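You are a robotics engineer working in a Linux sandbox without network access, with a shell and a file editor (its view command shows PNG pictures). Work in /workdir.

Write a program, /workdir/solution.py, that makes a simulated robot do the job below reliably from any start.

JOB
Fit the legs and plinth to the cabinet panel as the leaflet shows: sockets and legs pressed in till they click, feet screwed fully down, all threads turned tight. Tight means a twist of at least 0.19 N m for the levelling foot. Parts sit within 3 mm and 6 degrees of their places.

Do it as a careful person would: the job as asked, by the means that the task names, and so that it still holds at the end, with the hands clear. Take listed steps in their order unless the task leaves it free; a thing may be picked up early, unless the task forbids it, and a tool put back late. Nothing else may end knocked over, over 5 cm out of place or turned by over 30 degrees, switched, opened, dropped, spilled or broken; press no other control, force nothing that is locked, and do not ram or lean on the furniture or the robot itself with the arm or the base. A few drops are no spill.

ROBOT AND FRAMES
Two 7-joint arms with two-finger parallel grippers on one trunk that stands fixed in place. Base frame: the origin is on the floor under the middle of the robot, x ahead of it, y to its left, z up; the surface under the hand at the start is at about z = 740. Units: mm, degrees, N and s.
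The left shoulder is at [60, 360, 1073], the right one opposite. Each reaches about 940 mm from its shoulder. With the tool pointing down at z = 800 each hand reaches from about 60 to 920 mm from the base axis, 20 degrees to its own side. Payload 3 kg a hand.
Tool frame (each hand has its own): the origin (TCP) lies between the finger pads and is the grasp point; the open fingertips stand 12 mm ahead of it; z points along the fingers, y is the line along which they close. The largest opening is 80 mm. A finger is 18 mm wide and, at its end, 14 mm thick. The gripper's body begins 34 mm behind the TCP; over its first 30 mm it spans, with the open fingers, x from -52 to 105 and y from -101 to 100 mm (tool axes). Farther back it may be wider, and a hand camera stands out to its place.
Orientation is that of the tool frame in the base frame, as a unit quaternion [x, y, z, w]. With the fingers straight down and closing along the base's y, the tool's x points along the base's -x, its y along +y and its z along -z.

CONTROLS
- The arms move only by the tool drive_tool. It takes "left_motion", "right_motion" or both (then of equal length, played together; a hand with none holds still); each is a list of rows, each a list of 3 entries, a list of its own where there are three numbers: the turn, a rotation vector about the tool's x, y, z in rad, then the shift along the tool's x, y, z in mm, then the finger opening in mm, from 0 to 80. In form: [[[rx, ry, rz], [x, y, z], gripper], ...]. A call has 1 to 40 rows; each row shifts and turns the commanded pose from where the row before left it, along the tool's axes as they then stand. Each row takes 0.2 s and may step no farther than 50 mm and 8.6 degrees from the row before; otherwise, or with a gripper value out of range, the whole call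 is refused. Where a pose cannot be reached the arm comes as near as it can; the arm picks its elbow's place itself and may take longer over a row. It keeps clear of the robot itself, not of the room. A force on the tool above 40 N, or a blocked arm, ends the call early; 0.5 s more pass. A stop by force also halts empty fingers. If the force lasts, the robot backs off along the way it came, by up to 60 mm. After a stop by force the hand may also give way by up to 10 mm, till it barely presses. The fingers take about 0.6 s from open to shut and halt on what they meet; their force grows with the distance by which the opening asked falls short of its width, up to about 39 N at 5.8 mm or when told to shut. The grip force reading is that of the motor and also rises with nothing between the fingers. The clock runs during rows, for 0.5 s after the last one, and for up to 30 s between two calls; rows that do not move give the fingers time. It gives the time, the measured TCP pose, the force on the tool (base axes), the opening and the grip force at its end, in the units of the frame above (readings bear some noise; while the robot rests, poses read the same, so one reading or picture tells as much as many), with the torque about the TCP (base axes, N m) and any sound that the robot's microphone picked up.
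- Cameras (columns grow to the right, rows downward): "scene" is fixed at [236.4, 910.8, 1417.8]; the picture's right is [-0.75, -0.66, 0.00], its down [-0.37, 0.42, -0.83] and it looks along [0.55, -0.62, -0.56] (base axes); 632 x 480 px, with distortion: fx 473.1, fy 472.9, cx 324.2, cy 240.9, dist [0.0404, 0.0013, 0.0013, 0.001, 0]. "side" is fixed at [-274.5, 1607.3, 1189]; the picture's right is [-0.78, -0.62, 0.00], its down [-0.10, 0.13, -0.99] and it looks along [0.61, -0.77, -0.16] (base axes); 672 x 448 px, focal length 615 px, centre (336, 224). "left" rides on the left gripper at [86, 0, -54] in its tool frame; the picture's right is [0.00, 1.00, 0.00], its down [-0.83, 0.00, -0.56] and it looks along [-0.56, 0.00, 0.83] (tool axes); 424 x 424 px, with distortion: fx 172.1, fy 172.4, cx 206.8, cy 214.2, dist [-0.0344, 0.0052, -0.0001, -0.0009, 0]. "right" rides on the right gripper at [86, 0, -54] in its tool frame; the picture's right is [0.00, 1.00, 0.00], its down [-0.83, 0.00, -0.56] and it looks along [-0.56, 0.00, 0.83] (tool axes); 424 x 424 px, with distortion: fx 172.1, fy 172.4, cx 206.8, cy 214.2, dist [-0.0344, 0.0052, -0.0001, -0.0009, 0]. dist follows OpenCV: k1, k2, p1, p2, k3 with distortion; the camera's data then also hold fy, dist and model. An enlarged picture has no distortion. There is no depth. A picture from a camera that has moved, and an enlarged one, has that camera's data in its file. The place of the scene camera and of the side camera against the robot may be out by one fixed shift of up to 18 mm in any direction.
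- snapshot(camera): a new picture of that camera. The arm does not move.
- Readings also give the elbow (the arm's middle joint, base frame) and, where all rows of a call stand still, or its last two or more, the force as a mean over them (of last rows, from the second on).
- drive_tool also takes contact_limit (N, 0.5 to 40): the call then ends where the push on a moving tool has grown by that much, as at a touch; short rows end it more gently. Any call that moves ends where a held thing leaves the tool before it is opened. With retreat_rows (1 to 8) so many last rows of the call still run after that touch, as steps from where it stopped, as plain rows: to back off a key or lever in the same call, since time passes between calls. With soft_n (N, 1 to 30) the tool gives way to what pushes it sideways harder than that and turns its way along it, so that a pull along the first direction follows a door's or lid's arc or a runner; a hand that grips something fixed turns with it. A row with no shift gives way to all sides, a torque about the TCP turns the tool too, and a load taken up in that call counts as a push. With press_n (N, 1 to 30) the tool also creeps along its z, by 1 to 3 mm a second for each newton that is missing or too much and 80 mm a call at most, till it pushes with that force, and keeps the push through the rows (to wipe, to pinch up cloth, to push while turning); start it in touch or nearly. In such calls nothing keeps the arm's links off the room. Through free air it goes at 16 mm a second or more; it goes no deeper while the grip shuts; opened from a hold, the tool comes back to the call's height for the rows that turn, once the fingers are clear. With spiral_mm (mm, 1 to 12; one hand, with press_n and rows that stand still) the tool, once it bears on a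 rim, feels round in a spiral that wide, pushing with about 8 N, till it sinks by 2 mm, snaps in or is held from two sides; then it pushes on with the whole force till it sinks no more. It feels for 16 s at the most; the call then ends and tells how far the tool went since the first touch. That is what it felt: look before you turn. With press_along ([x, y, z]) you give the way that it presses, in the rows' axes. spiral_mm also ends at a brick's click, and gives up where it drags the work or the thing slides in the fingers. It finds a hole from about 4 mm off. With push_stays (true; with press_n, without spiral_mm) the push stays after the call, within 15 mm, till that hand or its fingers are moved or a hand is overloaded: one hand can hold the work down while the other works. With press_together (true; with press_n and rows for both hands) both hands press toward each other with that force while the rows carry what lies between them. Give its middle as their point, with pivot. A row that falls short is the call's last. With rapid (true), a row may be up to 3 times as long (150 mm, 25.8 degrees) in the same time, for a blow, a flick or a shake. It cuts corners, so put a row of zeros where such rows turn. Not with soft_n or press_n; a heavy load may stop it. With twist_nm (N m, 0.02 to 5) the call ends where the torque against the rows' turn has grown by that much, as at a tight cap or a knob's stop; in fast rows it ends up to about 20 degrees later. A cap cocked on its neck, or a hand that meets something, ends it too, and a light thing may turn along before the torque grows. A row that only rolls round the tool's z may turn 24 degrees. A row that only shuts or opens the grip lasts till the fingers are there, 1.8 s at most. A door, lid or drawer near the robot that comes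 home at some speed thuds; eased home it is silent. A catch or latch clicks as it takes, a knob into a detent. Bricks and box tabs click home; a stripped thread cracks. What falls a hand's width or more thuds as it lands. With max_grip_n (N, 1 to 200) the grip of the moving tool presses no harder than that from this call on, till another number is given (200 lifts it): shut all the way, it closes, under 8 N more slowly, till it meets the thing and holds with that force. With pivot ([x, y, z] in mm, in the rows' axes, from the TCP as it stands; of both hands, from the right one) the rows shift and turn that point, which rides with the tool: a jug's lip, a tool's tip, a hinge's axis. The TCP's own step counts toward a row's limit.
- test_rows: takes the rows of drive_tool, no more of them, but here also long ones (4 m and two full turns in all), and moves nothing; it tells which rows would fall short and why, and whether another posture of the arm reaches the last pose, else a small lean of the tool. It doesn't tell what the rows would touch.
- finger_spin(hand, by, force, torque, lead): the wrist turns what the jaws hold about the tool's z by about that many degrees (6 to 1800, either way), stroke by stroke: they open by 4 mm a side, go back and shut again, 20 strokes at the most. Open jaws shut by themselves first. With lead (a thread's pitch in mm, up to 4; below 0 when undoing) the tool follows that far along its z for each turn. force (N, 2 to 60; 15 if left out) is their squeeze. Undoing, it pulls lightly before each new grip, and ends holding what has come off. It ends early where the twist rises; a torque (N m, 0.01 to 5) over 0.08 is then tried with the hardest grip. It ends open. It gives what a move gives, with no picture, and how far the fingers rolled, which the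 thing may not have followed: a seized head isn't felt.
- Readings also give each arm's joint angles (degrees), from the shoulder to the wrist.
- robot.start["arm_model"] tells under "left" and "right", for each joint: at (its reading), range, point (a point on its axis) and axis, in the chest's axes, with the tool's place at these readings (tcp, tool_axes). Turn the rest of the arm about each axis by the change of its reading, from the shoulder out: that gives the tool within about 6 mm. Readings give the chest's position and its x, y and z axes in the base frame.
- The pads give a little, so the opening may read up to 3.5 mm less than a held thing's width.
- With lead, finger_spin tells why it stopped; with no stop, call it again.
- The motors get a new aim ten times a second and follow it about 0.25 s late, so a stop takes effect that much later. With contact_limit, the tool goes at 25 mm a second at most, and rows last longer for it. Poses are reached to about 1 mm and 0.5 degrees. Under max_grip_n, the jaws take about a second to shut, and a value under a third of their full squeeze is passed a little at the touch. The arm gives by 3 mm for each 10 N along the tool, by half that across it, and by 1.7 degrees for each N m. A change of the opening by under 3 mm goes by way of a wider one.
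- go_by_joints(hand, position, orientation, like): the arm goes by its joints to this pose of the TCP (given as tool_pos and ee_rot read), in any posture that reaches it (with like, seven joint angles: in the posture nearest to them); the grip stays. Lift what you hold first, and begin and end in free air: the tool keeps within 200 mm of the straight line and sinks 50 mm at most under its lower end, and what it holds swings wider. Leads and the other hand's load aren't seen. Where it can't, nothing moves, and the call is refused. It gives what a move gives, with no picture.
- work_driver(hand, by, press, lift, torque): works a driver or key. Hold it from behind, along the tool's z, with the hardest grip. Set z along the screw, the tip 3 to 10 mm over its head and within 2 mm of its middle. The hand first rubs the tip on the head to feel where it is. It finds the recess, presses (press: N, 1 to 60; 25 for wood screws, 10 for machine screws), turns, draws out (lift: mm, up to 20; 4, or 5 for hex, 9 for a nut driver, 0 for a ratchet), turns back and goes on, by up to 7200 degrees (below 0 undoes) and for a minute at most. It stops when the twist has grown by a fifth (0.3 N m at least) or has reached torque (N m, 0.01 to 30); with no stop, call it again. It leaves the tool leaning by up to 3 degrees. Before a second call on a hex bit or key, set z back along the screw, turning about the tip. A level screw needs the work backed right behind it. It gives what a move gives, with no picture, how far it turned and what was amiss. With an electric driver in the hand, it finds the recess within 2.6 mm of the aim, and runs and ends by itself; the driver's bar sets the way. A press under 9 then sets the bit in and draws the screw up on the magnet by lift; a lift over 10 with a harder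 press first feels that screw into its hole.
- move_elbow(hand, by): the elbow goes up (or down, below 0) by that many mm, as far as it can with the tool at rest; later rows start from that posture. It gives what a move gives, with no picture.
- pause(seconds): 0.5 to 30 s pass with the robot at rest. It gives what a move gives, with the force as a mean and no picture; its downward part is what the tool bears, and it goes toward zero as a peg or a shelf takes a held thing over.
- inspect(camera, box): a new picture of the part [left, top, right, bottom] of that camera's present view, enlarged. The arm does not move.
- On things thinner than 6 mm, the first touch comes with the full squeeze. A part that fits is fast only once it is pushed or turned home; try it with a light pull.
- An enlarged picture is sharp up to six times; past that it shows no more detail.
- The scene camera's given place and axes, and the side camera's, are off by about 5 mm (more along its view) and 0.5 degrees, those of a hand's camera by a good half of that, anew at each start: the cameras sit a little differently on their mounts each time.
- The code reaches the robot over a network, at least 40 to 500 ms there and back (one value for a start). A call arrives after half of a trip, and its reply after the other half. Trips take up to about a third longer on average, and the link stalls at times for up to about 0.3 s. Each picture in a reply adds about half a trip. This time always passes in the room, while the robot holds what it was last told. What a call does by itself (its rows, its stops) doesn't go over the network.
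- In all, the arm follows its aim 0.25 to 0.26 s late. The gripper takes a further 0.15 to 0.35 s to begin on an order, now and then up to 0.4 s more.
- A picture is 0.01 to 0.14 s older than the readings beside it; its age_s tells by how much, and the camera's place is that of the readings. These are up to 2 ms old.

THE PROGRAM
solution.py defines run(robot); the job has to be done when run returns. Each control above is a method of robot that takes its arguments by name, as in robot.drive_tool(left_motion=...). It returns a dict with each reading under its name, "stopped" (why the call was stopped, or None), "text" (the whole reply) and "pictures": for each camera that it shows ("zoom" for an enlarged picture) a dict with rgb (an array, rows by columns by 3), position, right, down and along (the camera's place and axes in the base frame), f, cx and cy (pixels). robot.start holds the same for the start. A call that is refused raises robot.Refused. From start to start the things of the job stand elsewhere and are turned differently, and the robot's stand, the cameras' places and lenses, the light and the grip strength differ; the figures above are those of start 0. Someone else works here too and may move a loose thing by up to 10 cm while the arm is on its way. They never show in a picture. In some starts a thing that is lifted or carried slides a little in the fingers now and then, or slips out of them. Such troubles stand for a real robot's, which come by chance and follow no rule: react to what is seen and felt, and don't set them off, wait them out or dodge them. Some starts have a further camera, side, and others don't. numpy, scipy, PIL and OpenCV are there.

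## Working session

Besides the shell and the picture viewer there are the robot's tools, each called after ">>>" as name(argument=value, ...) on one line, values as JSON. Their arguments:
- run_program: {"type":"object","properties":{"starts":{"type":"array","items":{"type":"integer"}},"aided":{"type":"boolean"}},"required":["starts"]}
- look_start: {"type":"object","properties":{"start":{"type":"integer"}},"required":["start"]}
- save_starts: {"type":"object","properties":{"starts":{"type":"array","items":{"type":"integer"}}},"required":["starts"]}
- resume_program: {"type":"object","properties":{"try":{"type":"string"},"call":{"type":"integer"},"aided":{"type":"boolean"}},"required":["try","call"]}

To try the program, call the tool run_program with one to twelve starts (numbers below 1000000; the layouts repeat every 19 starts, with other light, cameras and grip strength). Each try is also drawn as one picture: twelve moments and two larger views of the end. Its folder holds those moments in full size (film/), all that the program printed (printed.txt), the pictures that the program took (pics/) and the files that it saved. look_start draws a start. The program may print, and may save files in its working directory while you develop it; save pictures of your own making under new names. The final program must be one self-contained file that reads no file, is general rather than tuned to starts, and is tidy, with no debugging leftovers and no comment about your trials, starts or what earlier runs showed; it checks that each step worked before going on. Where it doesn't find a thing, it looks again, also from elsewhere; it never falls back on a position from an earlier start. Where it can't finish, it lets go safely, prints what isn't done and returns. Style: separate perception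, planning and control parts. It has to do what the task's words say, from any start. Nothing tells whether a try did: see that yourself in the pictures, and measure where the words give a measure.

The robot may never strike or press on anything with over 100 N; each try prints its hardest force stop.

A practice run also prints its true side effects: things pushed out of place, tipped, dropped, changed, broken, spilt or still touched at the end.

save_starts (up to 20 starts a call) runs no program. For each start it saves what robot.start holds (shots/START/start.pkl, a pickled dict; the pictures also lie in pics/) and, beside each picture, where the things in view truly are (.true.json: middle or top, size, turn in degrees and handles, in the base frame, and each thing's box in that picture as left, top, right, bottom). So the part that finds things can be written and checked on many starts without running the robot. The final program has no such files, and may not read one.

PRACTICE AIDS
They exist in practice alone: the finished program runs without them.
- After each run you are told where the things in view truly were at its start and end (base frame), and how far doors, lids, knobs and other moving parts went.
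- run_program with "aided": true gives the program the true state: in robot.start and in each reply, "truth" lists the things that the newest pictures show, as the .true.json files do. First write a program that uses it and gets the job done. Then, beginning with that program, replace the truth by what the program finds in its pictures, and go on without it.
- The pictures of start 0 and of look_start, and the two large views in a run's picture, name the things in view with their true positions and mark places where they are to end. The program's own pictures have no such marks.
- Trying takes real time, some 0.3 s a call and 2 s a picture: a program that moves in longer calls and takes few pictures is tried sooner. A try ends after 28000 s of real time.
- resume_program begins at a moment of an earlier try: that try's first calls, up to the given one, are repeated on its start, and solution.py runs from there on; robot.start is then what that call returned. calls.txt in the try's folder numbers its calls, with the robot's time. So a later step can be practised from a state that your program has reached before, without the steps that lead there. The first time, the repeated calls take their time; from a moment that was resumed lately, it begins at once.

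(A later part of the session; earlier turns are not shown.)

>>> resume_program(try="runs/012_start0", call=69, aided=true)

```text
start 0: the program ran to its end; ended at 486 s after 197 calls; force stops 0; side effects: none; picture: runs/013_start0/film.png
truly, at the start (base frame, mm): cabinet bottom panel middle [765.0, 187.0, 749.0], turned -80.0 degrees; plinth clip middle [579.0, -23.0, 749.0], turned -91.0 degrees; plinth clip middle [586.0, -149.0, 749.0], turned -93.0 degrees; cabinet plinth middle [732.0, -207.0, 816.0], turned -90.0 degrees; leg socket middle [611.0, 430.0, 767.0], turned -90.0 degrees; leg tube middle [613.0, 530.0, 806.0], turned -90.0 degrees; levelling foot middle [697.0, -37.0, 762.0], turned -77.0 degrees; leg socket middle [695.0, 430.0, 767.0], turned -90.0 degrees; leg tube middle [689.0, 530.0, 806.0], turned -90.0 degrees; levelling foot middle [711.0, -141.0, 762.0], turned -85.0 degrees; leg socket middle [779.0, 430.0, 767.0], turned -90.0 degrees; leg tube middle [765.0, 530.0, 806.0], turned -90.0 degrees; levelling foot middle [842.0, -39.0, 762.0], turned -101.0 degrees; leg socket middle [863.0, 430.0, 767.0], turned -90.0 degrees; leg tube middle [841.0, 530.0, 806.0], turned -90.0 degrees; levelling foot middle [821.0, -125.0, 762.0], turned -77.0 degrees
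truly, at the end (base frame, mm): cabinet bottom panel middle [692.0, 205.0, 749.0], turned -177.0 degrees; plinth clip middle [800.0, 140.0, 797.0], turned -87.0 degrees; plinth clip middle [586.0, -149.0, 749.0], turned -93.0 degrees; cabinet plinth middle [733.0, -303.0, 810.0], turned -90.0 degrees; leg socket middle [584.0, 280.0, 771.0], turned 3.0 degrees; leg tube middle [800.0, 148.0, 830.0], turned -88.0 degrees; levelling foot middle [697.0, -37.0, 762.0], turned -77.0 degrees; leg socket middle [793.0, 290.0, 768.0], turned -177.0 degrees; leg tube middle [793.0, 290.0, 830.0], turned -87.0 degrees; levelling foot middle [711.0, -141.0, 762.0], turned -85.0 degrees; leg socket middle [800.0, 149.0, 768.0], turned -177.0 degrees; leg tube middle [590.0, 139.0, 830.0], turned -87.0 degrees; levelling foot middle [842.0, -39.0, 762.0], turned -101.0 degrees; leg socket middle [590.0, 138.0, 768.0], turned -177.0 degrees; leg tube middle [586.0, 280.0, 833.0], turned -87.0 degrees; levelling foot middle [821.0, -125.0, 762.0], turned -77.0 degrees
ad else 45)
    ~~~~~~~~^^^^^^^^^^^^^^^^^^^^^^^^^^^^^^^^^^^^^^^^^^^^^^^^^^^^^^^^^^^^^^^^^^^^^^^^^^^^^^^^^^^^^^^^^^^^^^^^^
  File "solution.py", line 987, in move
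    stopped = self.drive(poses or [last])
  File "solution.py", line 1418, in _d
    try: return _drive(self, poses, **k)
                ~~~~~~^^^^^^^^^^^^^^^^^^
  File "solution.py", line 975, in drive
    raise Slipped(f"the {self.load.shape.name} slipped out of the fingers")
<run_path>.Slipped: the plinth slipped out of the fingers
```

```bash
cd /workdir && cut -c1-215 runs/013_start0/log.txt | grep -v '^  File\|^    [a-z~^]' | head -150
```

```text
===== socket 1 call 71 clock 0 cpu 1
  72 l n18 [695.3 429.5 835.5] y88 l0.0 e[ 1.97 -1.2   0.65] [-0.08  0.08  0.06] F[0.1 0.6 0. ] w56.6  
  73   locate socket [694.43 430.55 787.55] d[-0.91  1.05  0.  ] yaw89.7 dang1.7 tilt0.0 q0.57 est-true [-0.57  0.55  0.05] yaw -0.3 truetilt 0
  74 l n3 [694.4 430.6 815.5] y90 l0.0 e[ 1.17 -0.55  0.65] [-0.16  0.    0.15] F[ 0.1 -0.1 -0.2] w56.6  
  75 l n3 [694.4 430.6 804.5] y90 l0.0 e[ 1.57 -0.05  0.65] [-0.16  0.    0.15] F[ 1.  -0.4 -0.5] w56.6  
  76 l n4 [694.4 430.6 786.5] y90 l0.0 e[-0.73  0.15  0.45] [-0.16  0.    0.15] F[0.8 0.2 0.6] w56.6 {'contact_limit': 6} 
  77 l n2 [694.4 430.6 786.5] y90 l0.0 e[-0.63  0.15  0.65] [-0.16  0.    0.15] F[-0.2  0.  -0.2] w33.4  
  78 l n4 [694.4 430.6 821.5] y90 l0.0 e[-0.73  1.05  0.15] [-0.16  0.    0.15] F[ 0.1 -0.4 -0.6] w33.4  
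  79 l n16 [799.4 286.4 868. ] y2 l0.2 e[0.42 0.51 0.2 ] [ 0.24 -0.27  0.39] F[-0.2  0.4  0.5] w33.4  
  80   locate_held socket [798.95 287.19 868.81] d[-0.71  0.3   0.06] yaw1.9 dang1.0 tilt0.2 q0.68 est-true [-0.1   0.24  0.31] yaw -0.1 truetilt 0
  81   locate hole pair [797.05 290.73 757.55] d[-2.19  4.34  0.  ] yaw-177.6 dang0.0 tilt0.0 q0.50 
  82 l n6 [797.9 290.4 819.9] y3 l0.2 e[-1.1   1.35  1.16] [0.14 0.24 0.09] F[ 0.1 -0.6 -0.2] w33.4  
  83 l n3 [797.9 290.4 809.9] y3 l0.2 e[-0.1  -0.05 -0.74] [ 0.03 -0.11  0.09] F[ 0.2 -0.7  0. ] w33.4  
  84 l n2 [797.9 290.4 803.9] y3 l0.2 e[ 0.3  -0.25  0.26] [ 0.15 -0.11 -0.02] F[-0.5  0.1 -1. ] w33.4  
  85 l n2 [797.9 290.4 800.9] y3 l0.2 e[ 0.5  -0.35  0.86] [ 0.15 -0.11 -0.02] F[ 0.1 -0.6 -1. ] w33.4  
  86 l n10 [797.9 290.4 786.9] y3 l0.2 e[ 0.5  -0.35 10.06] [ 0.15 -0.11  0.32] F[-0.2  0.2  0.3] w33.4 {'contact_limit': 7} stopped in row 7 (left hand): the force on the tool changed by as much as was asked; the c
  87 l n2 [798.  290.4 801. ] y3 l0.2 e[ 0.41 -0.19 -0.01] [ 0.04 -0.23 -0.02] F[-0.4  0.8  0.4] w33.4  
  88 l n2 [799.2 290.4 800.9] y3 l0.2 e[ 0.3  -0.85 -0.14] [ 0.04 -0.23 -0.02] F[-0.7  0.5 -0.7] w33.4  
  89 l n10 [799.2 290.4 786.9] y3 l0.2 e[-0.4  -0.45 10.36] [ 0.15 -0.11 -0.02] F[-0.3  0.1  1.3] w33.4 {'contact_limit': 7} stopped in row 6 (left hand): the force on the tool changed by as much as was asked; the c
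  90 l n2 [799.3 290.3 801.3] y3 l0.2 e[0.24 0.71 0.3 ] [ 0.03 -0.11  0.09] F[-0.9 -0.3  0.3] w33.4  
  91 l n2 [796.6 290.4 800.9] y3 l0.2 e[-0.    0.75  0.36] [ 0.15 -0.11  0.09] F[ 0.4  0.5 -0.3] w33.4  
  92 l n10 [796.6 290.4 786.9] y3 l0.2 e[ 0.7  -0.05  6.56] [ 0.15 -0.22  0.55] F[ 0.3 -0.3 -2.2] w33.4 {'contact_limit': 7} stopped in row 9 (left hand): the force on the tool changed by as much as was asked; the c
  93 l n3 [796.6 290.5 792.1] y3 l0.2 e[0.36 0.   1.5 ] [-0.31 -0.12  0.32] F[ 0.7  0.1 -0.6] w33.4  
  94 l n3 [796.7 290.5 790.7] y3 l0.2 e[ 0.37 -0.01  2.9 ] [-0.2  -0.    0.32] F[-1.7  0.4  3.6] w33.4  
  95 l n3 [796.5 290.6 789.3] y3 l0.2 e[ 0.57 -0.06  4.2 ] [-0.2   0.11  0.44] F[-2.2  0.3  6. ] w33.4  
  96 l n3 [796.3 290.6 787.9] y3 l0.2 e[ 0.64 -0.09  5.5 ] [-0.2  -0.12  0.44] F[0.  0.2 7.6] w33.4  
  97 l n3 [796.3 290.6 786.5] y3 l0.2 e[ 1.24 -0.31  6.5 ] [-0.32  0.11  0.09] F[-2.8 -0.  10. ] w33.4  
  98 l n3 [795.9 290.6 785.1] y3 l0.2 e[ 1.57 -0.31  7.9 ] [-0.31 -0.01  0.09] F[-3.1 -0.5 10. ] w33.4  
  99 l n3 [795.6 290.6 783.7] y3 l0.2 e[ 1.84 -0.35  8.8 ] [-0.19 -0.12  0.21] F[-2.2  0.2 12.7] w33.4  
 100 l n3 [795.3 290.6 782.3] y3 l0.2 e[ 2.01 -0.08  9.9 ] [-0.19 -0.12  0.21] F[-1.9  0.2 13.1] w33.4  
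 101 l n3 [795.1 290.6 780.9] y3 l0.2 e[ 2.14 -0.1  10.9 ] [-0.19 -0.23  0.21] F[-0.6  1.1 14.2] w33.4  
 102 l n3 [795.  290.7 779.5] y3 l0.2 e[ 2.41 -0.13 11.9 ] [-0.19 -0.12  0.09] F[-3.2  0.2 16.8] w33.4  
 103 l n3 [794.6 290.8 778.1] y3 l0.2 e[ 2.49 -0.25  9.6 ] [-0.19 -0.23  0.09] F[-1.   0.9 14.8] w33.4   heard: snap
 104 l n2 [794.6 290.8 787.7] y3 l0.2 e[ 0.59  0.05 -0.1 ] [-0.31 -0.01  0.09] F[ 0.8 -0.1 -4. ] w33.3  
 105 l n2 [794.6 290.8 787.7] y3 l0.2 e[ 0.89 -0.25  0.  ] [-0.2   0.11 -0.02] F[ 0.1  0.  -0.2] w56.2  
 106 l n5 [794.4 290.7 832.7] y3 l0.2 e[0.77 0.22 1.1 ] [-0.2   0.11 -0.02] F[-0.5 -0.5 -0.2] w56.2  
===== socket 3 call 106 clock 216.9 cpu 2
 107 l n15 [778.7 428.8 835.5] y88 l0.0 e[0.73 1.07 1.05] [-0.16  0.    0.06] F[-0.2  0.1  0.6] w56.2  
 108   locate socket [778.43 430.21 787.55] d[-0.24  1.38  0.  ] yaw89.8 dang1.8 tilt0.0 q0.62 est-true [-0.57  0.21  0.05] yaw -0.2 truetilt 0
 109 l n3 [778.4 430.2 815.5] y90 l0.0 e[-0.03  1.99  0.35] [-0.24  0.08  0.03] F[ 0.4 -0.1 -0.1] w56.2  
 110 l n3 [778.4 430.2 804.5] y90 l0.0 e[0.77 1.19 1.35] [-0.24  0.08  0.03] F[-0.6  0.2 -0.6] w56.2  
 111 l n4 [778.4 430.2 786.5] y90 l0.0 e[-0.23 -0.01  0.35] [ 0.08 -0.24  0.03] F[0.2 1.1 0.8] w56.2 {'contact_limit': 6} 
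 112 l n2 [778.4 430.2 786.5] y90 l0.0 e[-0.23 -0.01  0.45] [ 0.08 -0.24  0.03] F[0.2 0.2 0. ] w33.0  
 113 l n4 [778.4 430.2 821.5] y90 l0.0 e[ 0.17 -1.11  0.25] [ 0.08 -0.24  0.03] F[ 0.2 -0.4 -0.4] w33.0  
 114 l n16 [802.9 148.9 867.9] y2 l0.1 e[-1.67 -0.85 -0.2 ] [-0.12  0.08  0.28] F[-0.8 -0.1 -0.6] w33.0  
 115   locate_held socket [800.8  148.88 868.13] d[-0.41  0.87 -0.22] yaw2.5 dang0.4 tilt0.4 q0.68 est-true [-0.34  0.8  -0.37] yaw -0.5 truetilt 0
 116   locate hole pair [802.73 149.24 757.55] d[-0.16  0.38  0.  ] yaw-177.6 dang0.0 tilt0.0 q0.49 
 117 l n6 [803.1 148.4 820.1] y2 l0.4 e[-0.13 -0.66 -0.92] [ 0.26 -0.06 -0.32] F[ 0.2 -0.2 -0.4] w33.0  
 118 l n2 [803.1 148.4 810.1] y2 l0.4 e[-1.13 -0.16  0.48] [0.26 0.06 0.25] F[ 0.2  0.2 -0.4] w33.0  
 119 l n2 [803.1 148.4 804.1] y2 l0.4 e[0.37 0.04 0.58] [-0.31 -0.18 -0.32] F[ 0.9 -0.4 -0.4] w33.0  
 120 l n2 [803.1 148.4 801.1] y2 l0.4 e[-0.13  0.24  0.38] [ 0.03 -0.06  0.25] F[-0.2 -0.5 -0.1] w33.0  
 121 l n10 [803.1 148.4 787.1] y2 l0.4 e[0.17 0.44 8.98] [ 0.03 -0.06  0.25] F[0.7 0.  0.4] w33.0 {'contact_limit': 7} stopped in row 7 (left hand): the force on the tool changed by as much as was asked; the command
 122 l n3 [803.2 148.4 794.7] y2 l0.4 e[0.11 0.2  1.4 ] [0.26 0.06 0.02] F[-0.8  3.1  2.4] w33.0  
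 123 l n3 [803.1 148.8 793.3] y2 l0.4 e[ 0.11 -0.07  2.8 ] [ 0.15 -0.06  0.14] F[0.  1.6 3.4] w33.0  
 124 l n3 [803.1 149.  791.9] y2 l0.4 e[ 0.3  -0.37  4.  ] [0.26 0.17 0.02] F[-4.2  3.2  7.9] w33.0  
 125 l n3 [802.6 149.3 790.5] y2 l0.4 e[ 0.61 -0.64  5.3 ] [0.14 0.05 0.14] F[-4.2  2.2  9.2] w33.0  
 126 l n3 [802.1 149.6 789.1] y2 l0.4 e[ 0.82 -0.91  4.  ] [ 0.03 -0.18  0.25] F[-0.6  0.8  6.5] w33.0  
 127 l n3 [802.  149.7 787.7] y2 l0.4 e[ 0.99 -1.    5.4 ] [-0.08 -0.06  0.25] F[-1.7  0.3  8. ] w33.0  
 128 l n3 [801.8 149.7 786.3] y2 l0.4 e[ 1.19 -1.04  6.2 ] [-0.08 -0.06  0.36] F[-2.9  0.8 10.2] w33.0  
 129 l n3 [801.5 149.8 784.9] y2 l0.4 e[ 1.24 -1.03  7.4 ] [-0.19 -0.41  0.25] F[ 1.  -0.2 10.2] w33.0  
 130 l n3 [801.6 149.8 783.5] y2 l0.4 e[ 1.12 -1.01  8.4 ] [-0.19 -0.41  0.25] F[ 0.1  0.  13.2] w33.0  
 131 l n3 [801.6 149.8 782.1] y2 l0.4 e[ 1.11 -1.01  9.5 ] [-0.19 -0.41  0.25] F[-0.7  0.4 14.9] w33.0  
 132 l n3 [801.5 149.9 780.7] y2 l0.4 e[ 1.19 -1.06 10.3 ] [-0.19 -0.41  0.25] F[-2.   0.9 16.3] w33.0  
 133 l n3 [801.3 150.  779.3] y2 l0.4 e[ 1.42 -1.17 11.4 ] [-0.19 -0.3   0.25] F[-2.6  1.2 18. ] w33.0  
 134 l n3 [801.  150.1 777.9] y2 l0.4 e[ 1.73 -1.41  9.2 ] [-0.08 -0.29  0.25] F[-1.2  0.4 14.4] w33.0   heard: snap
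 135 l n2 [801.  150.1 787.1] y2 l0.4 e[ 0.73 -1.01  0.1 ] [-0.2  -0.07  0.13] F[ 1.2 -2.   1.5] w33.0  
 136 l n2 [801.  150.1 787.1] y2 l0.4 e[ 0.03 -0.41  0.2 ] [-0.2  -0.07  0.13] F[ 0.6 -0.2 -0.2] w56.2  
 137 l n5 [800.7 150.  832.1] y2 l0.4 e[-0.06  0.76 -0.7 ] [-0.2  -0.07  0.13] F[-1.4  0.7  0. ] w56.2  
===== socket 4 call 137 clock 262.8 cpu 3
 138 l n15 [860.3 428.8 835.5] y90 l3.0 e[ 0.22 -0.58 -0.28] [-0.18 -0.01 -0.  ] F[ 0.4 -0.3  0.5] w56.2  
 139   locate socket [862.37 430.3  787.55] d[-0.46  1.3   0.  ] yaw89.8 dang0.2 tilt0.0 q0.59 est-true [-0.63  0.3   0.05] yaw -0.2 truetilt 0
 140 l n3 [860.9 430.2 815.5] y90 l3.0 e[ 0.64 -0.77 -1.21] [-0.01 -0.01  0.02] F[ 0.2 -0.5 -0.2] w56.2  
 141 l n3 [861.4 430.2 804.5] y90 l3.0 e[ 0.57 -0.12 -0.92] [-0.01 -0.01  0.02] F[-0.2  0.1  0.1] w56.2  
 142 l n4 [862.4 430.3 786.5] y90 l3.0 e[-0.07  0.4  -0.25] [-0.01 -0.01  0.02] F[ 0.7  0.4 -0.9] w56.2 {'contact_limit': 6} 
 143 l n2 [862.4 430.3 786.5] y90 l3.0 e[-0.07  0.6  -0.05] [-0.01 -0.01  0.02] F[-0.1  0.  -0. ] w33.5  
 144 l n4 [862.4 430.3 821.5] y90 l3.0 e[-0.47 -0.2   0.45] [-0.01 -0.01  0.02] F[-0.1  0.1 -0.3] w33.5  
 145 l n17 [593.3 140.6 867.3] y2 l0.2 e[-1.41 -0.82  0.49] [-0.12  0.02  0.05] F[ 0.4  0.1 -0.8] w33.5  
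 146   locate_held socket [590.84 139.99 869.05] d[-0.66  0.21  0.01] yaw2.0 dang2.7 tilt2.5 q0.70 est-true [-0.27 -0.11 -0.43] yaw -0.0 truetilt 3
 147   locate hole pair [591.74 138.52 757.55] d[-1.17 -2.09  0.  ] yaw-177.6 dang0.0 tilt0.0 q0.51 
 148 l n6 [592.8 138.3 819.3] y3 l2.7 e[ 0.29 -0.17 -0.21] [-0.13 -0.1   0.08] F[-0.6  0.1 -0.2] w33.5  
 149 l n2 [592.8 138.3 809.3] y3 l2.7 e[-0.01  0.63 -0.41] [-0.13 -0.1   0.08] F[ 0.2 -0.7 -0.6] w33.5  
 150 l n2 [592.8 138.3 803.3] y3 l2.7 e[0.09 0.03 0.19] [-0.13 -0.1   0.08] F[-0.1  0.6  0.3] w33.5  
 151 l n2 [592.8 138.3 800.3] y3 l2.7 e[ 0.19  0.53 -0.41] [-0.13 -0.1   0.08] F[-0.4  1.5  0.4] w33.5  
 152 l n10 [592.8 138.3 786.3] y3 l2.7 e[-0.51 -0.07  6.29] [-0.13 -0.1   0.08] F[-0.1  0.1 -1.1] w33.5 {'contact_limit': 7} stopped in row 9 (left hand): the force on the tool changed by as much as was asked; the c
 153 l n3 [592.8 138.3 791.2] y3 l2.7 e[-0.62  0.06  1.4 ] [-0.12 -0.21  0.08] F[ 1.8 -1.8  1.5] w33.5  
 154 l n3 [593.  138.1 789.8] y3 l2.7 e[-0.74  0.17  2.8 ] [-0.13 -0.1   0.08] F[-0.6  0.1  5. ] w33.5  
 155 l n3 [593.  138.1 788.4] y3 l2.7 e[-0.67  0.15  3.9 ] [-0.13 -0.1   0.08] F[-1.4  0.4  6.7] w33.5  
 156 l n3 [592.8 138.2 787. ] y3 l2.7 e[-0.5  -0.29  4.9 ] [-0.01 -0.09  0.08] F[-2.4  0.8  9.6] w33.5  
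 157 l n3 [592.5 138.3 785.6] y3 l2.7 e[-0.31 -0.09  5.8 ] [-0.01 -0.21  0.08] F[-1.2 -0.6 10.9] w33.5  
 158 l n3 [592.4 138.2 784.2] y3 l2.7 e[0.24 0.18 6.9 ] [-0.01 -0.09  0.08] F[-3.2  1.  13.9] w33.5  
 159 l n3 [592.  138.3 782.8] y3 l2.7 e[0.41 0.16 7.9 ] [-0.12 -0.32  0.08] F[-1.   0.7 15.1] w33.5  
 160 l n3 [591.9 138.4 781.4] y3 l2.7 e[ 0.44 -0.12  8.9 ] [-0.12 -0.32  0.08] F[-1.4  1.  17.5] w33.5  
 161 l n3 [591.7 138.5 780. ] y3 l2.7 e[ 0.61 -0.15  7.2 ] [-0.12 -0.44  0.09] F[-0.1 -0.  14. ] w33.5   heard: snap
 162 l n2 [591.7 138.5 787.2] y3 l2.7 e[-0.79  0.65 -0.2 ] [-0.01 -0.21 -0.15] F[ 1.3  1.7 -4. ] w33.5  
 163 l n2 [591.7 138.5 787.2] y3 l2.7 e[-0.79  0.15 -0.1 ] [ 0.11 -0.32 -0.03] F[ 0.   0.1 -0. ] w56.3  
 164 l n5 [591.3 140.6 832.2] y3 l2.7 e[-0.97  0.    0.95] [-0.13  0.13  0.07] F[ 0.2 -0.9  0.1] w56.3  
===== leg 3 call 164 clock 304.3 cpu 4
 165 l n13 [614.  529.5 915.5] y-0 l0.0 e[ 0.2   0.6  -1.05] [-0.11  0.23 -0.42] F[ 0.  -0.7 -0.3] w44.3  
 166   locate leg [613.32 530.22 867.55] d[-0.68  0.72  0.  ] yaw-0.0 dang0.0 tilt0.0 q0.54 est-true [0.32 0.22 0.05] yaw -0.0 truetilt 0
 167 l n3 [613.3 530.2 895.5] y-0 l0.0 e[0.58 0.68 0.75] [-0.11  0.23 -0.42] F[ 0.5 -0.1 -0.2] w44.3  
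 168 l n3 [613.3 530.2 884.5] y-0 l0.0 e[0.38 0.78 0.95] [-0.11  0.23 -0.42] F[0.4 0.5 0.4] w44.3  
 169 l n7 [613.3 530.2 851.5] y-0 l0.0 e[ 0.18 -0.72  0.25] [ 0.11 -0.    0.04] F[ 0.5  1.  -0.5] w44.3 {'contact_limit': 6} 
 170 l n2 [613.3 530.2 851.5] y-0 l0.0 e[ 0.38 -0.62  1.35] [ 0.11 -0.11  0.04] F[ 0.  -0.   1.9] w21.2  
 171 l n4 [613.3 530.2 886.5] y-0 l0.0 e[ 0.78 -1.12  0.85] [ 0.11 -0.    0.16] F[-0.8 -0.4 -0.3] w21.2  
 172 l n19 [801.7 147.2 969.8] y2 l0.0 e[ 1.16 -1.46  0.1 ] [ 0.23 -0.11 -0.11] F[ 1.  -0.6 -0.3] w21.2  
 173   locate_held leg [803.22 146.05 984.81] d[ 0.53  0.42 -0.84] yaw2.2 dang0.5 tilt0.5 q0.74 est-true [ 0.88  0.49 -0.69] yaw 0.2 truetilt 1
 174   locate socket [800.21 148.78 787.55] d[-1.35  1.63  0.  ] yaw-177.6 dang0.0 tilt0.0 q0.48 est-true [ 0.21 -0.22 -0.95] yaw -0.6 truetilt 0
 175 l n7 [800.  148.3 917.6] y2 l0.5 e[0.93 0.57 0.46] [-0.04  0.07  0.01] F[ 0.7 -0.5  0.6] w21.2  
 176 l n3 [800.  148.3 907.6] y2 l0.5 e[ 0.13 -0.73 -0.74] [-0.04  0.07  0.01] F[ 0.3  0.3 -1.1] w21.2  
 177 l n2 [800.  148.3 901.6] y2 l0.5 e[ 0.23 -0.63 -0.54] [-0.04  0.07  0.01] F[ 0.5 -1.1 -0.4] w21.2  
 178 l n2 [800.  148.3 898.6] y2 l0.5 e[ 0.13 -0.03  0.16] [-0.04  0.07  0.01] F[-0.6  0.  -0.1] w21.2  
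 179 l n16 [800.  148.3 875.6] y2 l0.5 e[ 0.73 -0.43  1.66] [ 0.31 -0.03  0.01] F[-0.5 -0.8  2. ] w21.2 {'contact_limit': 7} 
 180 l n3 [799.9 148.2 874.2] y2 l0.5 e[ 0.49 -0.23  1.96] [ 0.19 -0.04  0.01] F[-1.4 -0.4  2.9] w21.2   heard: snap
 181 l n2 [799.9 148.2 876.2] y2 l0.5 e[ 0.49 -0.23  0.  ] [ 0.31 -0.03  0.01] F[ 0.   0.1 -2.6] w21.2  
 182 l n2 [799.9 148.2 876.2] y2 l0.5 e[0.29 0.37 0.6 ] [ 0.31 -0.03  0.01] F[-0.1 -0.3 -0.6] w44.3  
 183 l n5 [799.6 148.4 921.2] y2 l0.5 e[ 0.92 -0.78  0.1 ] [ 0.31 -0.03  0.01] F[-0.1  0.7  0.5] w44.3  
===== leg 1 call 183 clock 338.0 cpu 4
 184 l n14 [690.  530.5 915.5] y-0 l0.0 e[-0.9  -0.2  -0.45] [ 0.34 -0.    0.16] F[-0.1 -0.1  0.7] w44.3  
 185   locate leg [689.33 530.2  867.55] d[-0.67 -0.3   0.  ] yaw-0.0 dang0.0 tilt0.0 q0.50 est-true [0.33 0.2  0.05] yaw -0.0 truetilt 0
 186 l n3 [689.3 530.2 895.5] y-0 l0.0 e[-0.13 -0.3   0.25] [ 0.23 -0.    0.16] F[ 0.2  0.6 -0.3] w44.3  
 187 l n3 [689.3 530.2 884.5] y-0 l0.0 e[-0.23 -0.1   1.35] [ 0.23 -0.    0.16] F[ 0.4 -0.3  1.1] w44.3  
 188 l n7 [689.3 530.2 851.5] y-0 l0.0 e[-1.13 -0.3   0.15] [ 0.23 -0.11  0.16] F[-0.9  0.2  0.4] w44.3 {'contact_limit': 6} 
 189 l n2 [689.3 530.2 851.5] y-0 l0.0 e[-0.73 -0.7   1.65] [ 0.23 -0.11  0.16] F[ 0.1 -0.2  1.9] w21.3  
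 190 l n4 [689.3 530.2 886.5] y-0 l0.0 e[-0.63 -1.4   1.75] [ 0.23 -0.11  0.16] F[ 0.  -0.5  0.2] w21.3  
 191 l n14 [793.2 290.6 969.7] y3 l0.1 e[-0.34 -1.41  1.6 ] [ 0.23 -0.22 -0.33] F[-0.7 -0.9 -0.7] w21.3  
 192   locate_held leg [794.49 289.87 987.09] d[ 0.53  0.69 -0.06] yaw2.0 dang0.4 tilt0.3 q0.73 est-true [ 0.27  0.14 -0.41] yaw 0.0 truetilt 0
 193   locate socket [793.62 290.51 787.55] d[-0.75 -0.15  0.  ] yaw-177.6 dang0.0 tilt0.0 q0.47 est-true [ 0.62  0.51 -0.95] yaw -0.6 truetilt 0
 194 l n7 [792.1 289.8 916.8] y3 l0.6 e[-0.89 -0.27  1.24] [-0.2  -0.03 -0.22] F[ 0.   0.1 -1.1] w21.3  
 195 l n3 [792.1 289.8 906.8] y3 l0.6 e[ 0.21 -0.67  1.74] [ 0.03 -0.14  0.12] F[-0.2  0.  -0.9] w21.3  
 196 l n2 [792.1 289.8 900.8] y3 l0.6 e[-0.09 -0.57 -0.06] [ 0.03 -0.14  0.12] F[-1.3 -1.2 -0.3] w21.3  
 197 l n2 [792.1 289.8 897.8] y3 l0.6 e[-0.09  0.33 -0.06] [ 0.03 -0.14  0.12] F[ 0.4 -0.1 -0.3] w21.3  
 198 l n16 [792.1 289.8 874.8] y3 l0.6 e[0.61 0.83 2.64] [ 0.03 -0.14  0.12] F[0.2 0.5 3.3] w21.3 {'contact_limit': 7} 
 199 l n3 [792.1 289.8 873.4] y3 l0.6 e[0.39 0.47 3.24] [ 0.03 -0.02  0.12] F[-1.6  0.   4. ] w21.3   heard: snap
 200 l n2 [792.1 289.8 876.6] y3 l0.6 e[0.39 0.47 0.  ] [ 0.03 -0.14  0.12] F[ 0.7  0.8 -1.5] w21.3  
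 201 l n2 [792.1 289.8 876.6] y3 l0.6 e[0.39 0.47 0.9 ] [ 0.03 -0.14  0.12] F[ 0.3 -0.1 -0.7] w44.2  
 202 l n5 [791.7 289.8 921.6] y3 l0.6 e[-0.08  0.36 -0.6 ] [ 0.03 -0.14  0.12] F[0.4 0.3 0.2] w44.2  
===== leg 4 call 202 clock 370.1 cpu 5
 203 l n9 [766.  529.5 915.5] y-0 l0.0 e[1.6  0.2  0.65] [-0.11  0.11 -0.07] F[ 0.1 -1.  -0.7] w44.2  
 204   locate leg [765.42 530.31 867.55] d[-0.58  0.81  0.  ] yaw-0.0 dang0.0 tilt0.0 q0.50 est-true [0.42 0.31 0.05] yaw -0.0 truetilt 0
 205 l n3 [765.4 530.3 895.5] y-0 l0.0 e[1.08 1.29 0.45] [-0.11  0.11 -0.07] F[ 0.6 -0.6  0. ] w44.2  
 206 l n3 [765.4 530.3 884.5] y-0 l0.0 e[1.48 1.49 0.45] [-0.11  0.11 -0.07] F[-0.5  0.5 -0.4] w44.2  
 207 l n7 [765.4 530.3 851.5] y-0 l0.0 e[-0.12  0.09  2.05] [-0.11  0.11 -0.07] F[0.  0.1 0.2] w44.2 {'contact_limit': 6} 
 208 l n2 [765.4 530.3 851.5] y-0 l0.0 e[0.18 0.39 1.25] [-0.11  0.11 -0.07] F[ 0.  -0.1 -0.1] w21.3  
 209 l n4 [765.4 530.3 886.5] y-0 l0.0 e[-0.42 -0.31  1.75] [-0.11  0.11 -0.07] F[ 0.4 -0.2  0.1] w21.3  
 210 l n19 [589.5 140.  971.6] y2 l0.1 e[ 0.38 -2.    1.6 ] [ 0.11  0.23 -0.34] F[-0.6  0.4 -0.1] w21.3  
 211   locate_held leg [590.26 138.34 987.85] d[0.18 0.36 0.7 ] yaw2.0 dang0.6 tilt0.8 q0.73 est-true [ 0.39  0.18 -0.64] yaw 0.0 truetilt 0
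 212   locate socket [591.07 138.39 787.55] d[ 1.43 -1.61  0.  ] yaw-177.6 dang0.0 tilt0.0 q0.55 est-true [ 1.07  0.39 -0.95] yaw -0.6 truetilt 1
 213 l n7 [590.9 138.1 917.9] y2 l0.5 e[ 0.58 -0.69 -0.29] [ 0.21 -0.11  0.12] F[-0.3 -0.3 -0.9] w21.3  
 214 l n2 [590.9 138.1 907.9] y2 l0.5 e[ 0.68 -0.69 -0.29] [ 0.33 -0.11  0.24] F[ 0.   0.2 -1.1] w21.3  
 215 l n2 [590.9 138.1 901.9] y2 l0.5 e[-0.62 -0.49  0.01] [-0.02  0.23  0.24] F[ 0.2  0.  -0.6] w21.3  
```

View /workdir/runs/013_start0/film.png

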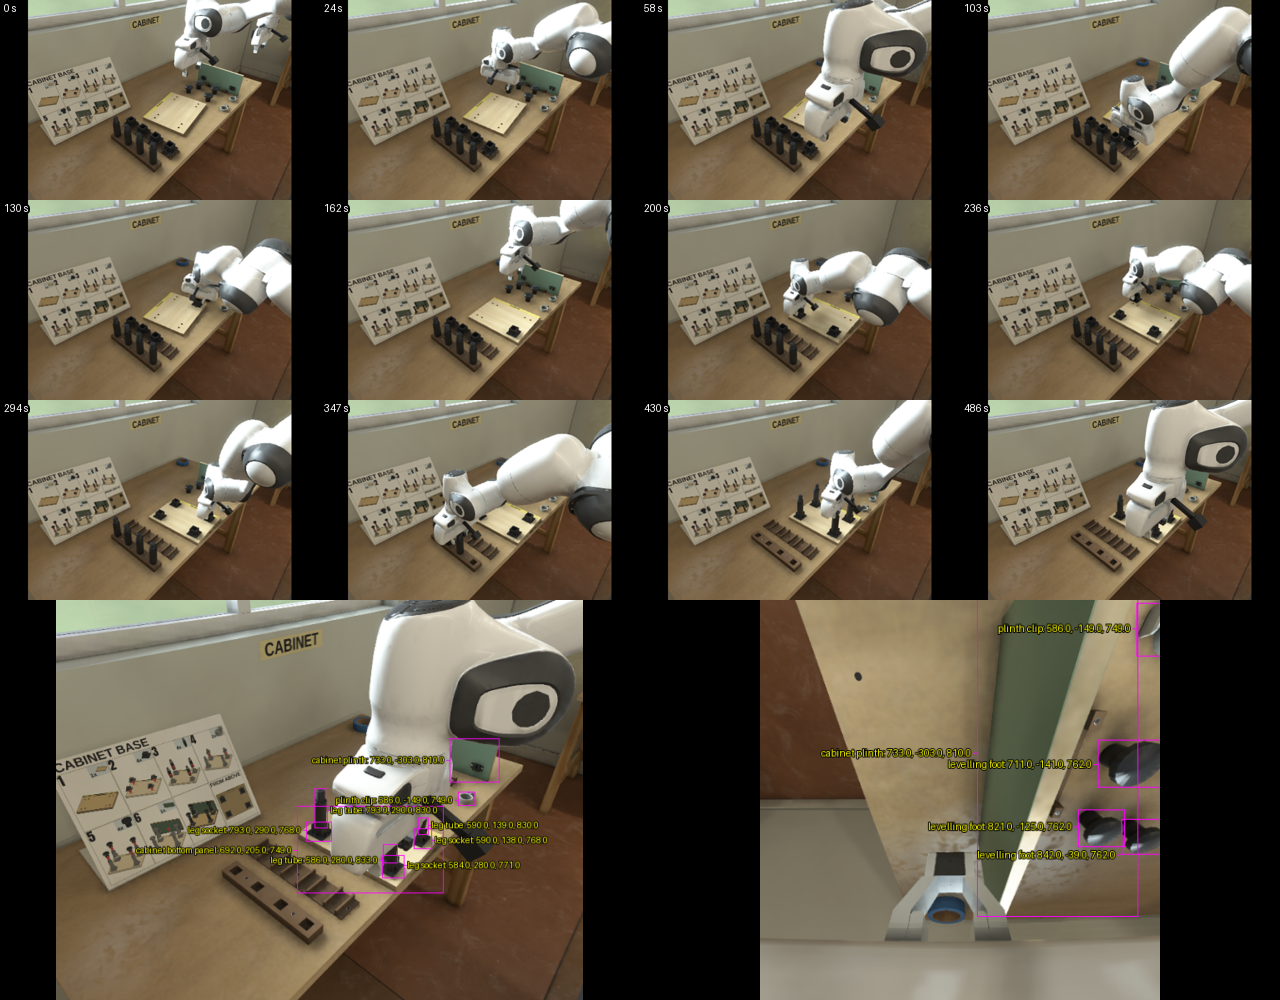

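```bash
cd /workdir && cut -c1-200 runs/013_start0/log.txt | grep -v '^  File\|^    [a-z~^]' | sed -n '165,215p'; echo; grep -n -B14 -A8 snap runs/012_start0/log.txt | cut -c1-200
```

```text
 229 l n17 [585.  280.3 969.4] y2 l0.0 e[-0.44  0.03  0.8 ] [-0.    0.    0.24] F[-0.1 -0.9 -0.7] w21.0  
 230   locate_held leg [584.55 280.81 986.52] d[-0.25  0.5   0.17] yaw2.6 dang0.6 tilt0.6 q0.67 est-true [-0.1   0.58  1.03] yaw -0.4 truetilt 0
 231   locate socket [587.27 281.23 787.55] d[2.04 0.96 0.  ] yaw-177.6 dang0.0 tilt0.0 q0.42 est-true [ 2.27  0.23 -3.95] yaw -0.6 truetilt 5
 232 l n7 [587.5 280.8 916.2] y2 l0.6 e[ 0.11 -0.38  1.17] [-0.08 -0.08 -0.34] F[ 0.  -0.2 -0.7] w21.0  
 233 l n3 [587.5 280.8 906.2] y2 l0.6 e[-0.19  0.32  0.07] [-0.08 -0.08  0.24] F[ 0.  -0.7 -1.2] w21.0  
 234 l n2 [587.5 280.8 900.2] y2 l0.6 e[-0.09  0.02  0.37] [-0.08 -0.08  0.24] F[0.  0.1 0.3] w21.0  
 235 l n2 [587.5 280.8 897.2] y2 l0.6 e[ 0.21 -0.38 -0.13] [ 0.14  0.27 -0.1 ] F[ 0.1 -0.6 -0.9] w21.0  
 236 l n16 [587.5 280.8 874.2] y2 l0.6 e[ 0.51 -0.38  5.57] [0.02 0.61 0.01] F[-0.9 -0.4 -1.4] w21.0 {'contact_limit': 7} stopped in row 15 (left hand): the force on the tool changed by as much as was
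 237 l n1 [587.5 280.8 879.8] y2 l0.6 e[ 0.29 -0.56  0.  ] [0.14 0.5  0.01] F[-0.5 -0.8 -2.5] w21.0  
 238 l n2 [587.5 280.8 879.8] y2 l0.6 e[ 0.59 -0.46  0.3 ] [0.14 0.5  0.01] F[-0.3 -0.3 -0.4] w44.3  
 239 l n4 [587.  280.6 924.8] y2 l0.6 e[0.57 0.21 0.2 ] [0.14 0.27 0.01] F[ 0.   0.6 -0.3] w44.3  
===== clip 3 call 239 clock 434.1 cpu 6
 240 l n12 [579.8 -15.  805.5] y-48 l0.0 e[-0.73 -0.5   1.05] [ 0.14  0.31 -0.16] F[-0.4  0.9 -0.4] w60.0  
 241   locate clip [579.5  -15.1  757.55] d[-0.33 -0.1   0.  ] yaw-90.4 dang2.4 tilt0.0 q0.46 est-true [ 0.45 -0.1  -0.45] yaw 0.6 truetilt 0
 242 l n3 [579.5 -15.1 785.5] y-50 l0.0 e[-0.    0.    0.85] [ 0.15  0.31 -0.17] F[-1.4  0.4  0.2] w60.0  
 243 l n3 [579.5 -15.1 774.5] y-50 l0.0 e[0.4  0.   0.35] [ 0.15  0.31 -0.17] F[-0.2  0.1 -0.2] w60.0  
 244 l n3 [579.5 -15.1 761.5] y-50 l0.0 e[-0.1  -0.7   0.75] [ 0.15  0.31 -0.17] F[0.  0.5 0.1] w60.0 {'contact_limit': 6} 
 245 l n2 [579.5 -15.1 761.5] y-50 l0.0 e[-0.   -1.    0.15] [ 0.15  0.31 -0.17] F[ 0.  -0.2  0.2] w40.4  
 246 l n4 [579.5 -15.1 796.5] y-50 l0.0 e[-1.5  -0.5  -0.05] [ 0.05  0.1  -0.02] F[0.3 0.3 0. ] w40.4  
 247 l n17 [803.2 147.6 963.3] y-48 l0.3 e[ 1.16  1.06 -0.2 ] [ 0.18 -0.14  0.27] F[-0.6  0.3 -0.5] w40.4  
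 248   locate_held clip [803.94 149.61 959.11] d[-0.15  0.55  0.76] yaw-88.0 dang0.9 tilt0.6 q0.52 est-true [0.28 0.55 0.17] yaw -0.0 truetilt 0
 249   locate leg [800.6  147.7  890.55] d[-2.33 -0.28  0.  ] yaw-177.6 dang0.0 tilt0.0 q0.59 est-true [ 0.6  -0.3  -0.95] yaw 0.4 truetilt 0
 250 l n4 [801.1 146.8 919.5] y-47 l1.0 e[-0.29  0.83  0.47] [-0.12 -0.05  0.02] F[ 0.1 -0.3  0.3] w40.4  
 251 l n3 [801.1 146.8 904.5] y-47 l1.0 e[-0.09  0.93  0.67] [-0.12 -0.05 -0.02] F[-0.2 -0.3  0.8] w40.4  
 252 l n3 [801.1 146.8 894.5] y-47 l1.0 e[ 0.61  0.33 -0.73] [-0.02 -0.09 -0.02] F[0.5 0.1 0.1] w40.4  
 253 l n2 [801.1 146.8 888.5] y-47 l1.0 e[-0.69  0.63  0.17] [-0.12 -0.05  0.02] F[-1.  -0.9 -1.4] w40.4  
 254 l n2 [801.1 146.8 885.5] y-47 l1.0 e[0.21 0.23 0.17] [-0.12 -0.05  0.02] F[0.6 0.7 0.2] w40.4  
 255 l n18 [801.1 146.8 859.5] y-47 l1.0 e[-0.49  0.03 -0.03] [0.03 0.01 0.02] F[0.1 0.1 0.6] w40.4 {'contact_limit': 7} 
 256 l n2 [801.1 146.8 859.5] y-47 l1.0 e[-0.79  0.03  0.47] [0.07 0.11 0.02] F[-0.2  0.2  0.2] w50.1  
 257 l n5 [801.6 145.9 919.5] y-47 l1.0 e[-0.11  0.39  0.48] [0.07 0.11 0.02] F[0.2 0.5 0.3] w50.1  
===== clip 4 call 257 clock 465.2 cpu 7
 258 l n19 [ 430.  560. 1080.] y-0 l0.0 e[-2.9  0.3  3.8] [0.23 0.   0.11] F[-0.4 -0.2  0.4] w50.1  
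 259 r n16 [ 732.4 -210.1  933.5] y-0 l0.0 e[-0.17 -0.17 -0.85] [ 0.11 -0.    0.03] F[0.6 0.1 0.1] w49.8  
 260   locate plinth [ 731.92 -210.    885.55] d[-0.45  0.13  0.  ] yaw0.0 dang0.1 tilt0.0 q0.79 est-true [-0.09  0.   -0.45] yaw 0.0 truetilt 0
 261 r n3 [ 732.4 -210.   913.5] y0 l0.0 e[-0.27  1.1   0.65] [ 0.11 -0.11 -0.03] F[-0.3  1.2 -0.2] w49.8  
 262 r n3 [ 732.4 -210.   902.5] y0 l0.0 e[-0.17  1.2   1.05] [ 0.11 -0.11 -0.03] F[-0.2  0.2  0.2] w49.8  
 263 r n7 [ 732.4 -210.   869.5] y0 l0.0 e[0.03 1.   0.15] [ 0.11 -0.11 -0.03] F[-0.1  0.2 -0.2] w49.8 {'contact_limit': 6} 
 264 r n2 [ 732.4 -210.   869.5] y0 l0.0 e[0.03 0.6  0.45] [ 0.11 -0.11 -0.03] F[0.1 0.  0.5] w11.9  
 265 r n4 [ 732.4 -210.   904.5] y0 l0.0 e[-0.77  0.6   1.55] [ 0.11 -0.11 -0.03] F[ 0.6  0.7 -3.9] w11.9  
 266 r n10 [ 732.4 -360.1  903.7] y0 l0.1 e[-1.8   0.43 -1.3 ] [ 0.11  0.   -0.03] F[-0.3  0.3  0. ] w0.0  stopped in row 10 (right hand): the held thing left the tool; the commanded pose is now the m
Traceback (most recent call last):
<run_path>.Slipped: the plinth slipped out of the fingers

END call 266 clock 485.8 cpu 8

40-  48 l n2 [704.7  71.1 800.7] y-79 l0.3 e[-0.94  0.4   0.29] [-0.18  0.23  0.18] F[ 0.  -1.1  0.6] w33.2  
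41-  49 l n10 [704.7  71.1 786.7] y-79 l0.3 e[-0.74 -0.6   9.39] [-0.18  0.23 -0.14] F[-0.3  0.6  0. ] w33.2 {'contact_limit': 7} stopped in row 7 (left hand): the force on the tool changed by as much
42-  50 l n2 [704.6  71.2 800.1] y-79 l0.3 e[-0.28 -0.46 -0.  ] [-0.18  0.23  0.51] F[0.1 0.4 0.1] w33.2  
43-  51 l n2 [702.1  71.1 800.7] y-79 l0.3 e[ 0.66 -0.2  -0.51] [-0.18  0.23  0.43] F[-1.2  0.2 -0.7] w33.2  
44-  52 l n10 [702.1  71.1 786.7] y-79 l0.3 e[ 0.66 -0.2   6.69] [-0.07 -0.01 -0.46] F[ 1.7 -0.1 -2.6] w33.2 {'contact_limit': 7} stopped in row 9 (left hand): the force on the tool changed by as much
45-  53 l n3 [702.4  71.1 792. ] y-79 l0.3 e[ 0.48 -0.16  1.39] [-0.07 -0.01 -0.46] F[-0.7  0.7  2.1] w33.2  
46-  54 l n3 [702.3  71.1 790.6] y-79 l0.3 e[ 0.56 -0.35  2.69] [-0.07 -0.01 -0.46] F[-0.8  0.7  4.6] w33.2  
47-  55 l n3 [702.2  71.2 789.2] y-79 l0.3 e[ 0.55 -0.33  4.09] [-0.22 -0.18 -0.46] F[-0.3  0.5  7.2] w33.2  
48-  56 l n3 [702.2  71.3 787.8] y-79 l0.3 e[ 0.59 -0.39  5.29] [-0.22 -0.18 -0.46] F[-0.8  0.4  8.9] w33.2  
49-  57 l n3 [702.1  71.3 786.4] y-79 l0.3 e[ 0.59 -0.33  5.79] [-0.15 -0.1  -0.55] F[-1.4  1.3 11.4] w33.2  
50-  58 l n3 [701.9  71.5 785. ] y-79 l0.3 e[ 0.76 -0.59  6.79] [-0.15 -0.1  -0.55] F[-1.9  1.1 13. ] w33.2  
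51-  59 l n3 [701.7  71.6 783.6] y-79 l0.3 e[ 0.89 -0.92  7.59] [-0.22 -0.18 -0.46] F[-2.9  2.1 15.2] w33.2  
52-  60 l n3 [701.4  71.9 782.2] y-79 l0.3 e[ 1.23 -1.18  8.69] [-0.22 -0.18 -0.46] F[-3.9  2.2 16.9] w33.2  
53-  61 l n3 [700.9  72.1 780.8] y-79 l0.3 e[ 1.7  -1.24  9.79] [-0.28 -0.43 -0.46] F[-2.9  0.8 18.2] w33.2  
54:  62 l n3 [700.6  72.2 779.4] y-79 l0.3 e[ 1.74 -1.34  7.99] [-0.19 -0.51 -0.46] F[ 0.3  0.8 13.9] w33.2   heard: snap
55-  63 l n2 [700.6  72.2 787.4] y-79 l0.3 e[ 0.74 -0.74  0.1 ] [-0.37 -0.36 -0.46] F[ 3.  -1.4 -0.2] w33.2  
56-  65 l n45 [587.8 278.4 787.4] y-179 l0.3 e[ 2.81 -0.16 -0.4 ] [ 0.12 -0.53 -0.03] F[ 2.9  0.7 -2. ] w33.4  
57-  66 l n2 [587.8 278.4 787.4] y-179 l0.3 e[ 1.21 -0.66 -0.3 ] [-0.11 -0.07 -0.03] F[0.6 0.3 0.1] w56.5  
58-  67 l n4 [587.9 278.5 832.4] y-179 l0.3 e[ 1.17 -0.04 -0.7 ] [-0.11 -0.07 -0.03] F[ 0.7 -0.6 -0.5] w56.5  
59-  68 l n31 [ 663.2  195.6 1013.5] y-0 l0.0 e[ 1.43  0.53 -0.85] [0.11 0.23 0.23] F[-0.2 -0.3  0.7] w56.5  
60-  69   locate panel [697.62 202.14 757.55] d[7.62 6.57 0.  ] yaw-177.6 dang2.4 tilt0.0 q0.81 est-true [-0.38 -0.86 -0.45] yaw -0.6 truetilt 0
61-===== socket 1 call 69 clock 163.5 cpu 35
62-  70 l n18 [695.3 429.5 835.5] y88 l0.0 e[ 2.17 -1.1  -1.65] [0.   0.16 0.22] F[-0.6  0.5 -0.4] w56.5  
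```

```bash
cd /workdir; ls -la --time-style=full-iso runs/013_start0 | head -12; ls runs/013_start0/pics | grep png | tr '\n' ' '; ls -la --time-style=full-iso solution.py; cat runs/012_start0/printed.txt | cut -c1-300 | head; python - <<'E'
import cv2,glob,numpy as np
a=cv2.imread('/workdir/runs/012_start0/pics/068_left.png'); print(a is None)
E
ls runs/012_start0/pics | grep png | tr '\n' ' '
```

```text
total 1500
drwxr-xr-x  4 agent agent    4096 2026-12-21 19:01:54.352435171 +0000 .
drwxr-xr-x 26 agent agent    4096 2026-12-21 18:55:10.840421264 +0000 ..
-rw-r--r--  1 agent agent    5847 1970-01-01 00:00:00.000000000 +0000 calls.txt
drwxr-xr-x  2 agent agent    4096 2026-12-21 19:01:54.332435170 +0000 film
-rw-r--r--  1 agent agent 1295179 1970-01-01 00:00:00.000000000 +0000 film.png
-rw-r--r--  1 agent agent   61486 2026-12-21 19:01:24.644434147 +0000 fits.pkl
-rw-r--r--  1 agent agent   24455 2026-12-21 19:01:31.444434381 +0000 log.txt
drwxr-xr-x  2 agent agent    4096 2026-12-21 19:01:24.396482894 +0000 pics
-rw-r--r--  1 agent agent     501 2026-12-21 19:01:31.444434381 +0000 printed.txt
-rw-r--r--  1 agent agent   75282 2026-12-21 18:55:10.850062610 +0000 solution.py
-rw-r--r--  1 agent agent   37376 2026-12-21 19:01:19.440433967 +0000 states.pkl
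087_left.png 088_left.png 089_right.png 091_zoom.png 100_zoom.png 101_zoom.png 131_zoom.png 139_zoom.png 140_zoom.png 166_zoom.png 174_zoom.png 175_zoom.png 195_zoom.png 203_zoom.png 204_zoom.png 216_zoom.png 224_zoom.png 225_zoom.png 237_zoom.png 245_zoom.png 246_zoom.png 257_zoom.png 265_zoom.png 266_zoom.png 277_zoom.png 284_zoom.png 285_zoom.png 297_zoom.png -rw-r--r-- 1 agent agent 75282 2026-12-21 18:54:43.659938009 +0000 solution.py
mbda: self.fit_socket(station)
                                           ~~~~~~~~~~~~~~~^^^^^^^^^
  File "solution.py", line 1305, in fit_socket
    self.click_in(SOCKET, station, HOLE_PAIR, 11)
    ~~~~~~~~~~~~~^^^^^^^^^^^^^^^^^^^^^^^^^^^^^^^^
  File "solution.py", line 1278, in click_in
    self.enter(tool, drop, 7)
    ~~~~~~~~~~^^^^^^^^^^^^^^^
  File "solution.py", line 1271, in enter
    raise Failure(f"the {arm.load.shape.name} did not go in")
True
000_left.png 000_right.png 000_scene.png 000_side.png 001_left.png 002_right.png 006_left.png 008_left.png 010_left.png 013_left.png 015_left.png 018_left.png 020_left.png 025_right.png 027_right.png 030_right.png 033_right.png 035_right.png 037_right.png 041_zoom.png 051_zoom.png 052_zoom.png 086_left.png 088_zoom.png 096_zoom.png 097_zoom.png [ WARN:0@0.027] global loadsave.cpp:275 findDecoder imread_('/workdir/runs/012_start0/pics/068_left.png'): can't open/read file: check file path/integrity
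```

```bash
cd /workdir && python - <<'E'
import cv2,numpy as np,sys
sys.path.insert(0,'dev')
g=lambda f:(255*(cv2.imread(f)/255.)**0.55).astype(np.uint8)
a=g('runs/012_start0/pics/086_left.png')
ims=[a,g('runs/013_start0/pics/266_zoom.png'),g('runs/013_start0/pics/204_zoom.png'),g('runs/013_start0/pics/285_zoom.png'),g('runs/013_start0/pics/284_zoom.png'),g('runs/013_start0/pics/101_zoom.png')]
cv2.imwrite('/tmp/m.jpg',np.vstack([np.hstack(ims[:3]),np.hstack(ims[3:])]))
E
sed -n 50,62p runs/012_start0/calls.txt; grep -n "true" runs/013_start0/log.txt | sed -n '20,40p' | cut -c1-180
```

```text
50 124.6 s drive_tool
51 125.8 s drive_tool
52 128.4 s drive_tool
53 129.8 s drive_tool
54 131.1 s drive_tool
55 132.5 s drive_tool
56 133.8 s drive_tool
57 135.2 s drive_tool
58 136.5 s drive_tool
59 137.8 s drive_tool
60 139.1 s drive_tool
61 140.5 s drive_tool
62 141.9 s drive_tool
185: 248   locate_held clip [803.94 149.61 959.11] d[-0.15  0.55  0.76] yaw-88.0 dang0.9 tilt0.6 q0.52 est-true [0.28 0.55 0.17] yaw -0.0 truetilt 0
186: 249   locate leg [800.6  147.7  890.55] d[-2.33 -0.28  0.  ] yaw-177.6 dang0.0 tilt0.0 q0.59 est-true [ 0.6  -0.3  -0.95] yaw 0.4 truetilt 0
198: 260   locate plinth [ 731.92 -210.    885.55] d[-0.45  0.13  0.  ] yaw0.0 dang0.1 tilt0.0 q0.79 est-true [-0.09  0.   -0.45] yaw 0.0 truetilt 0
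```

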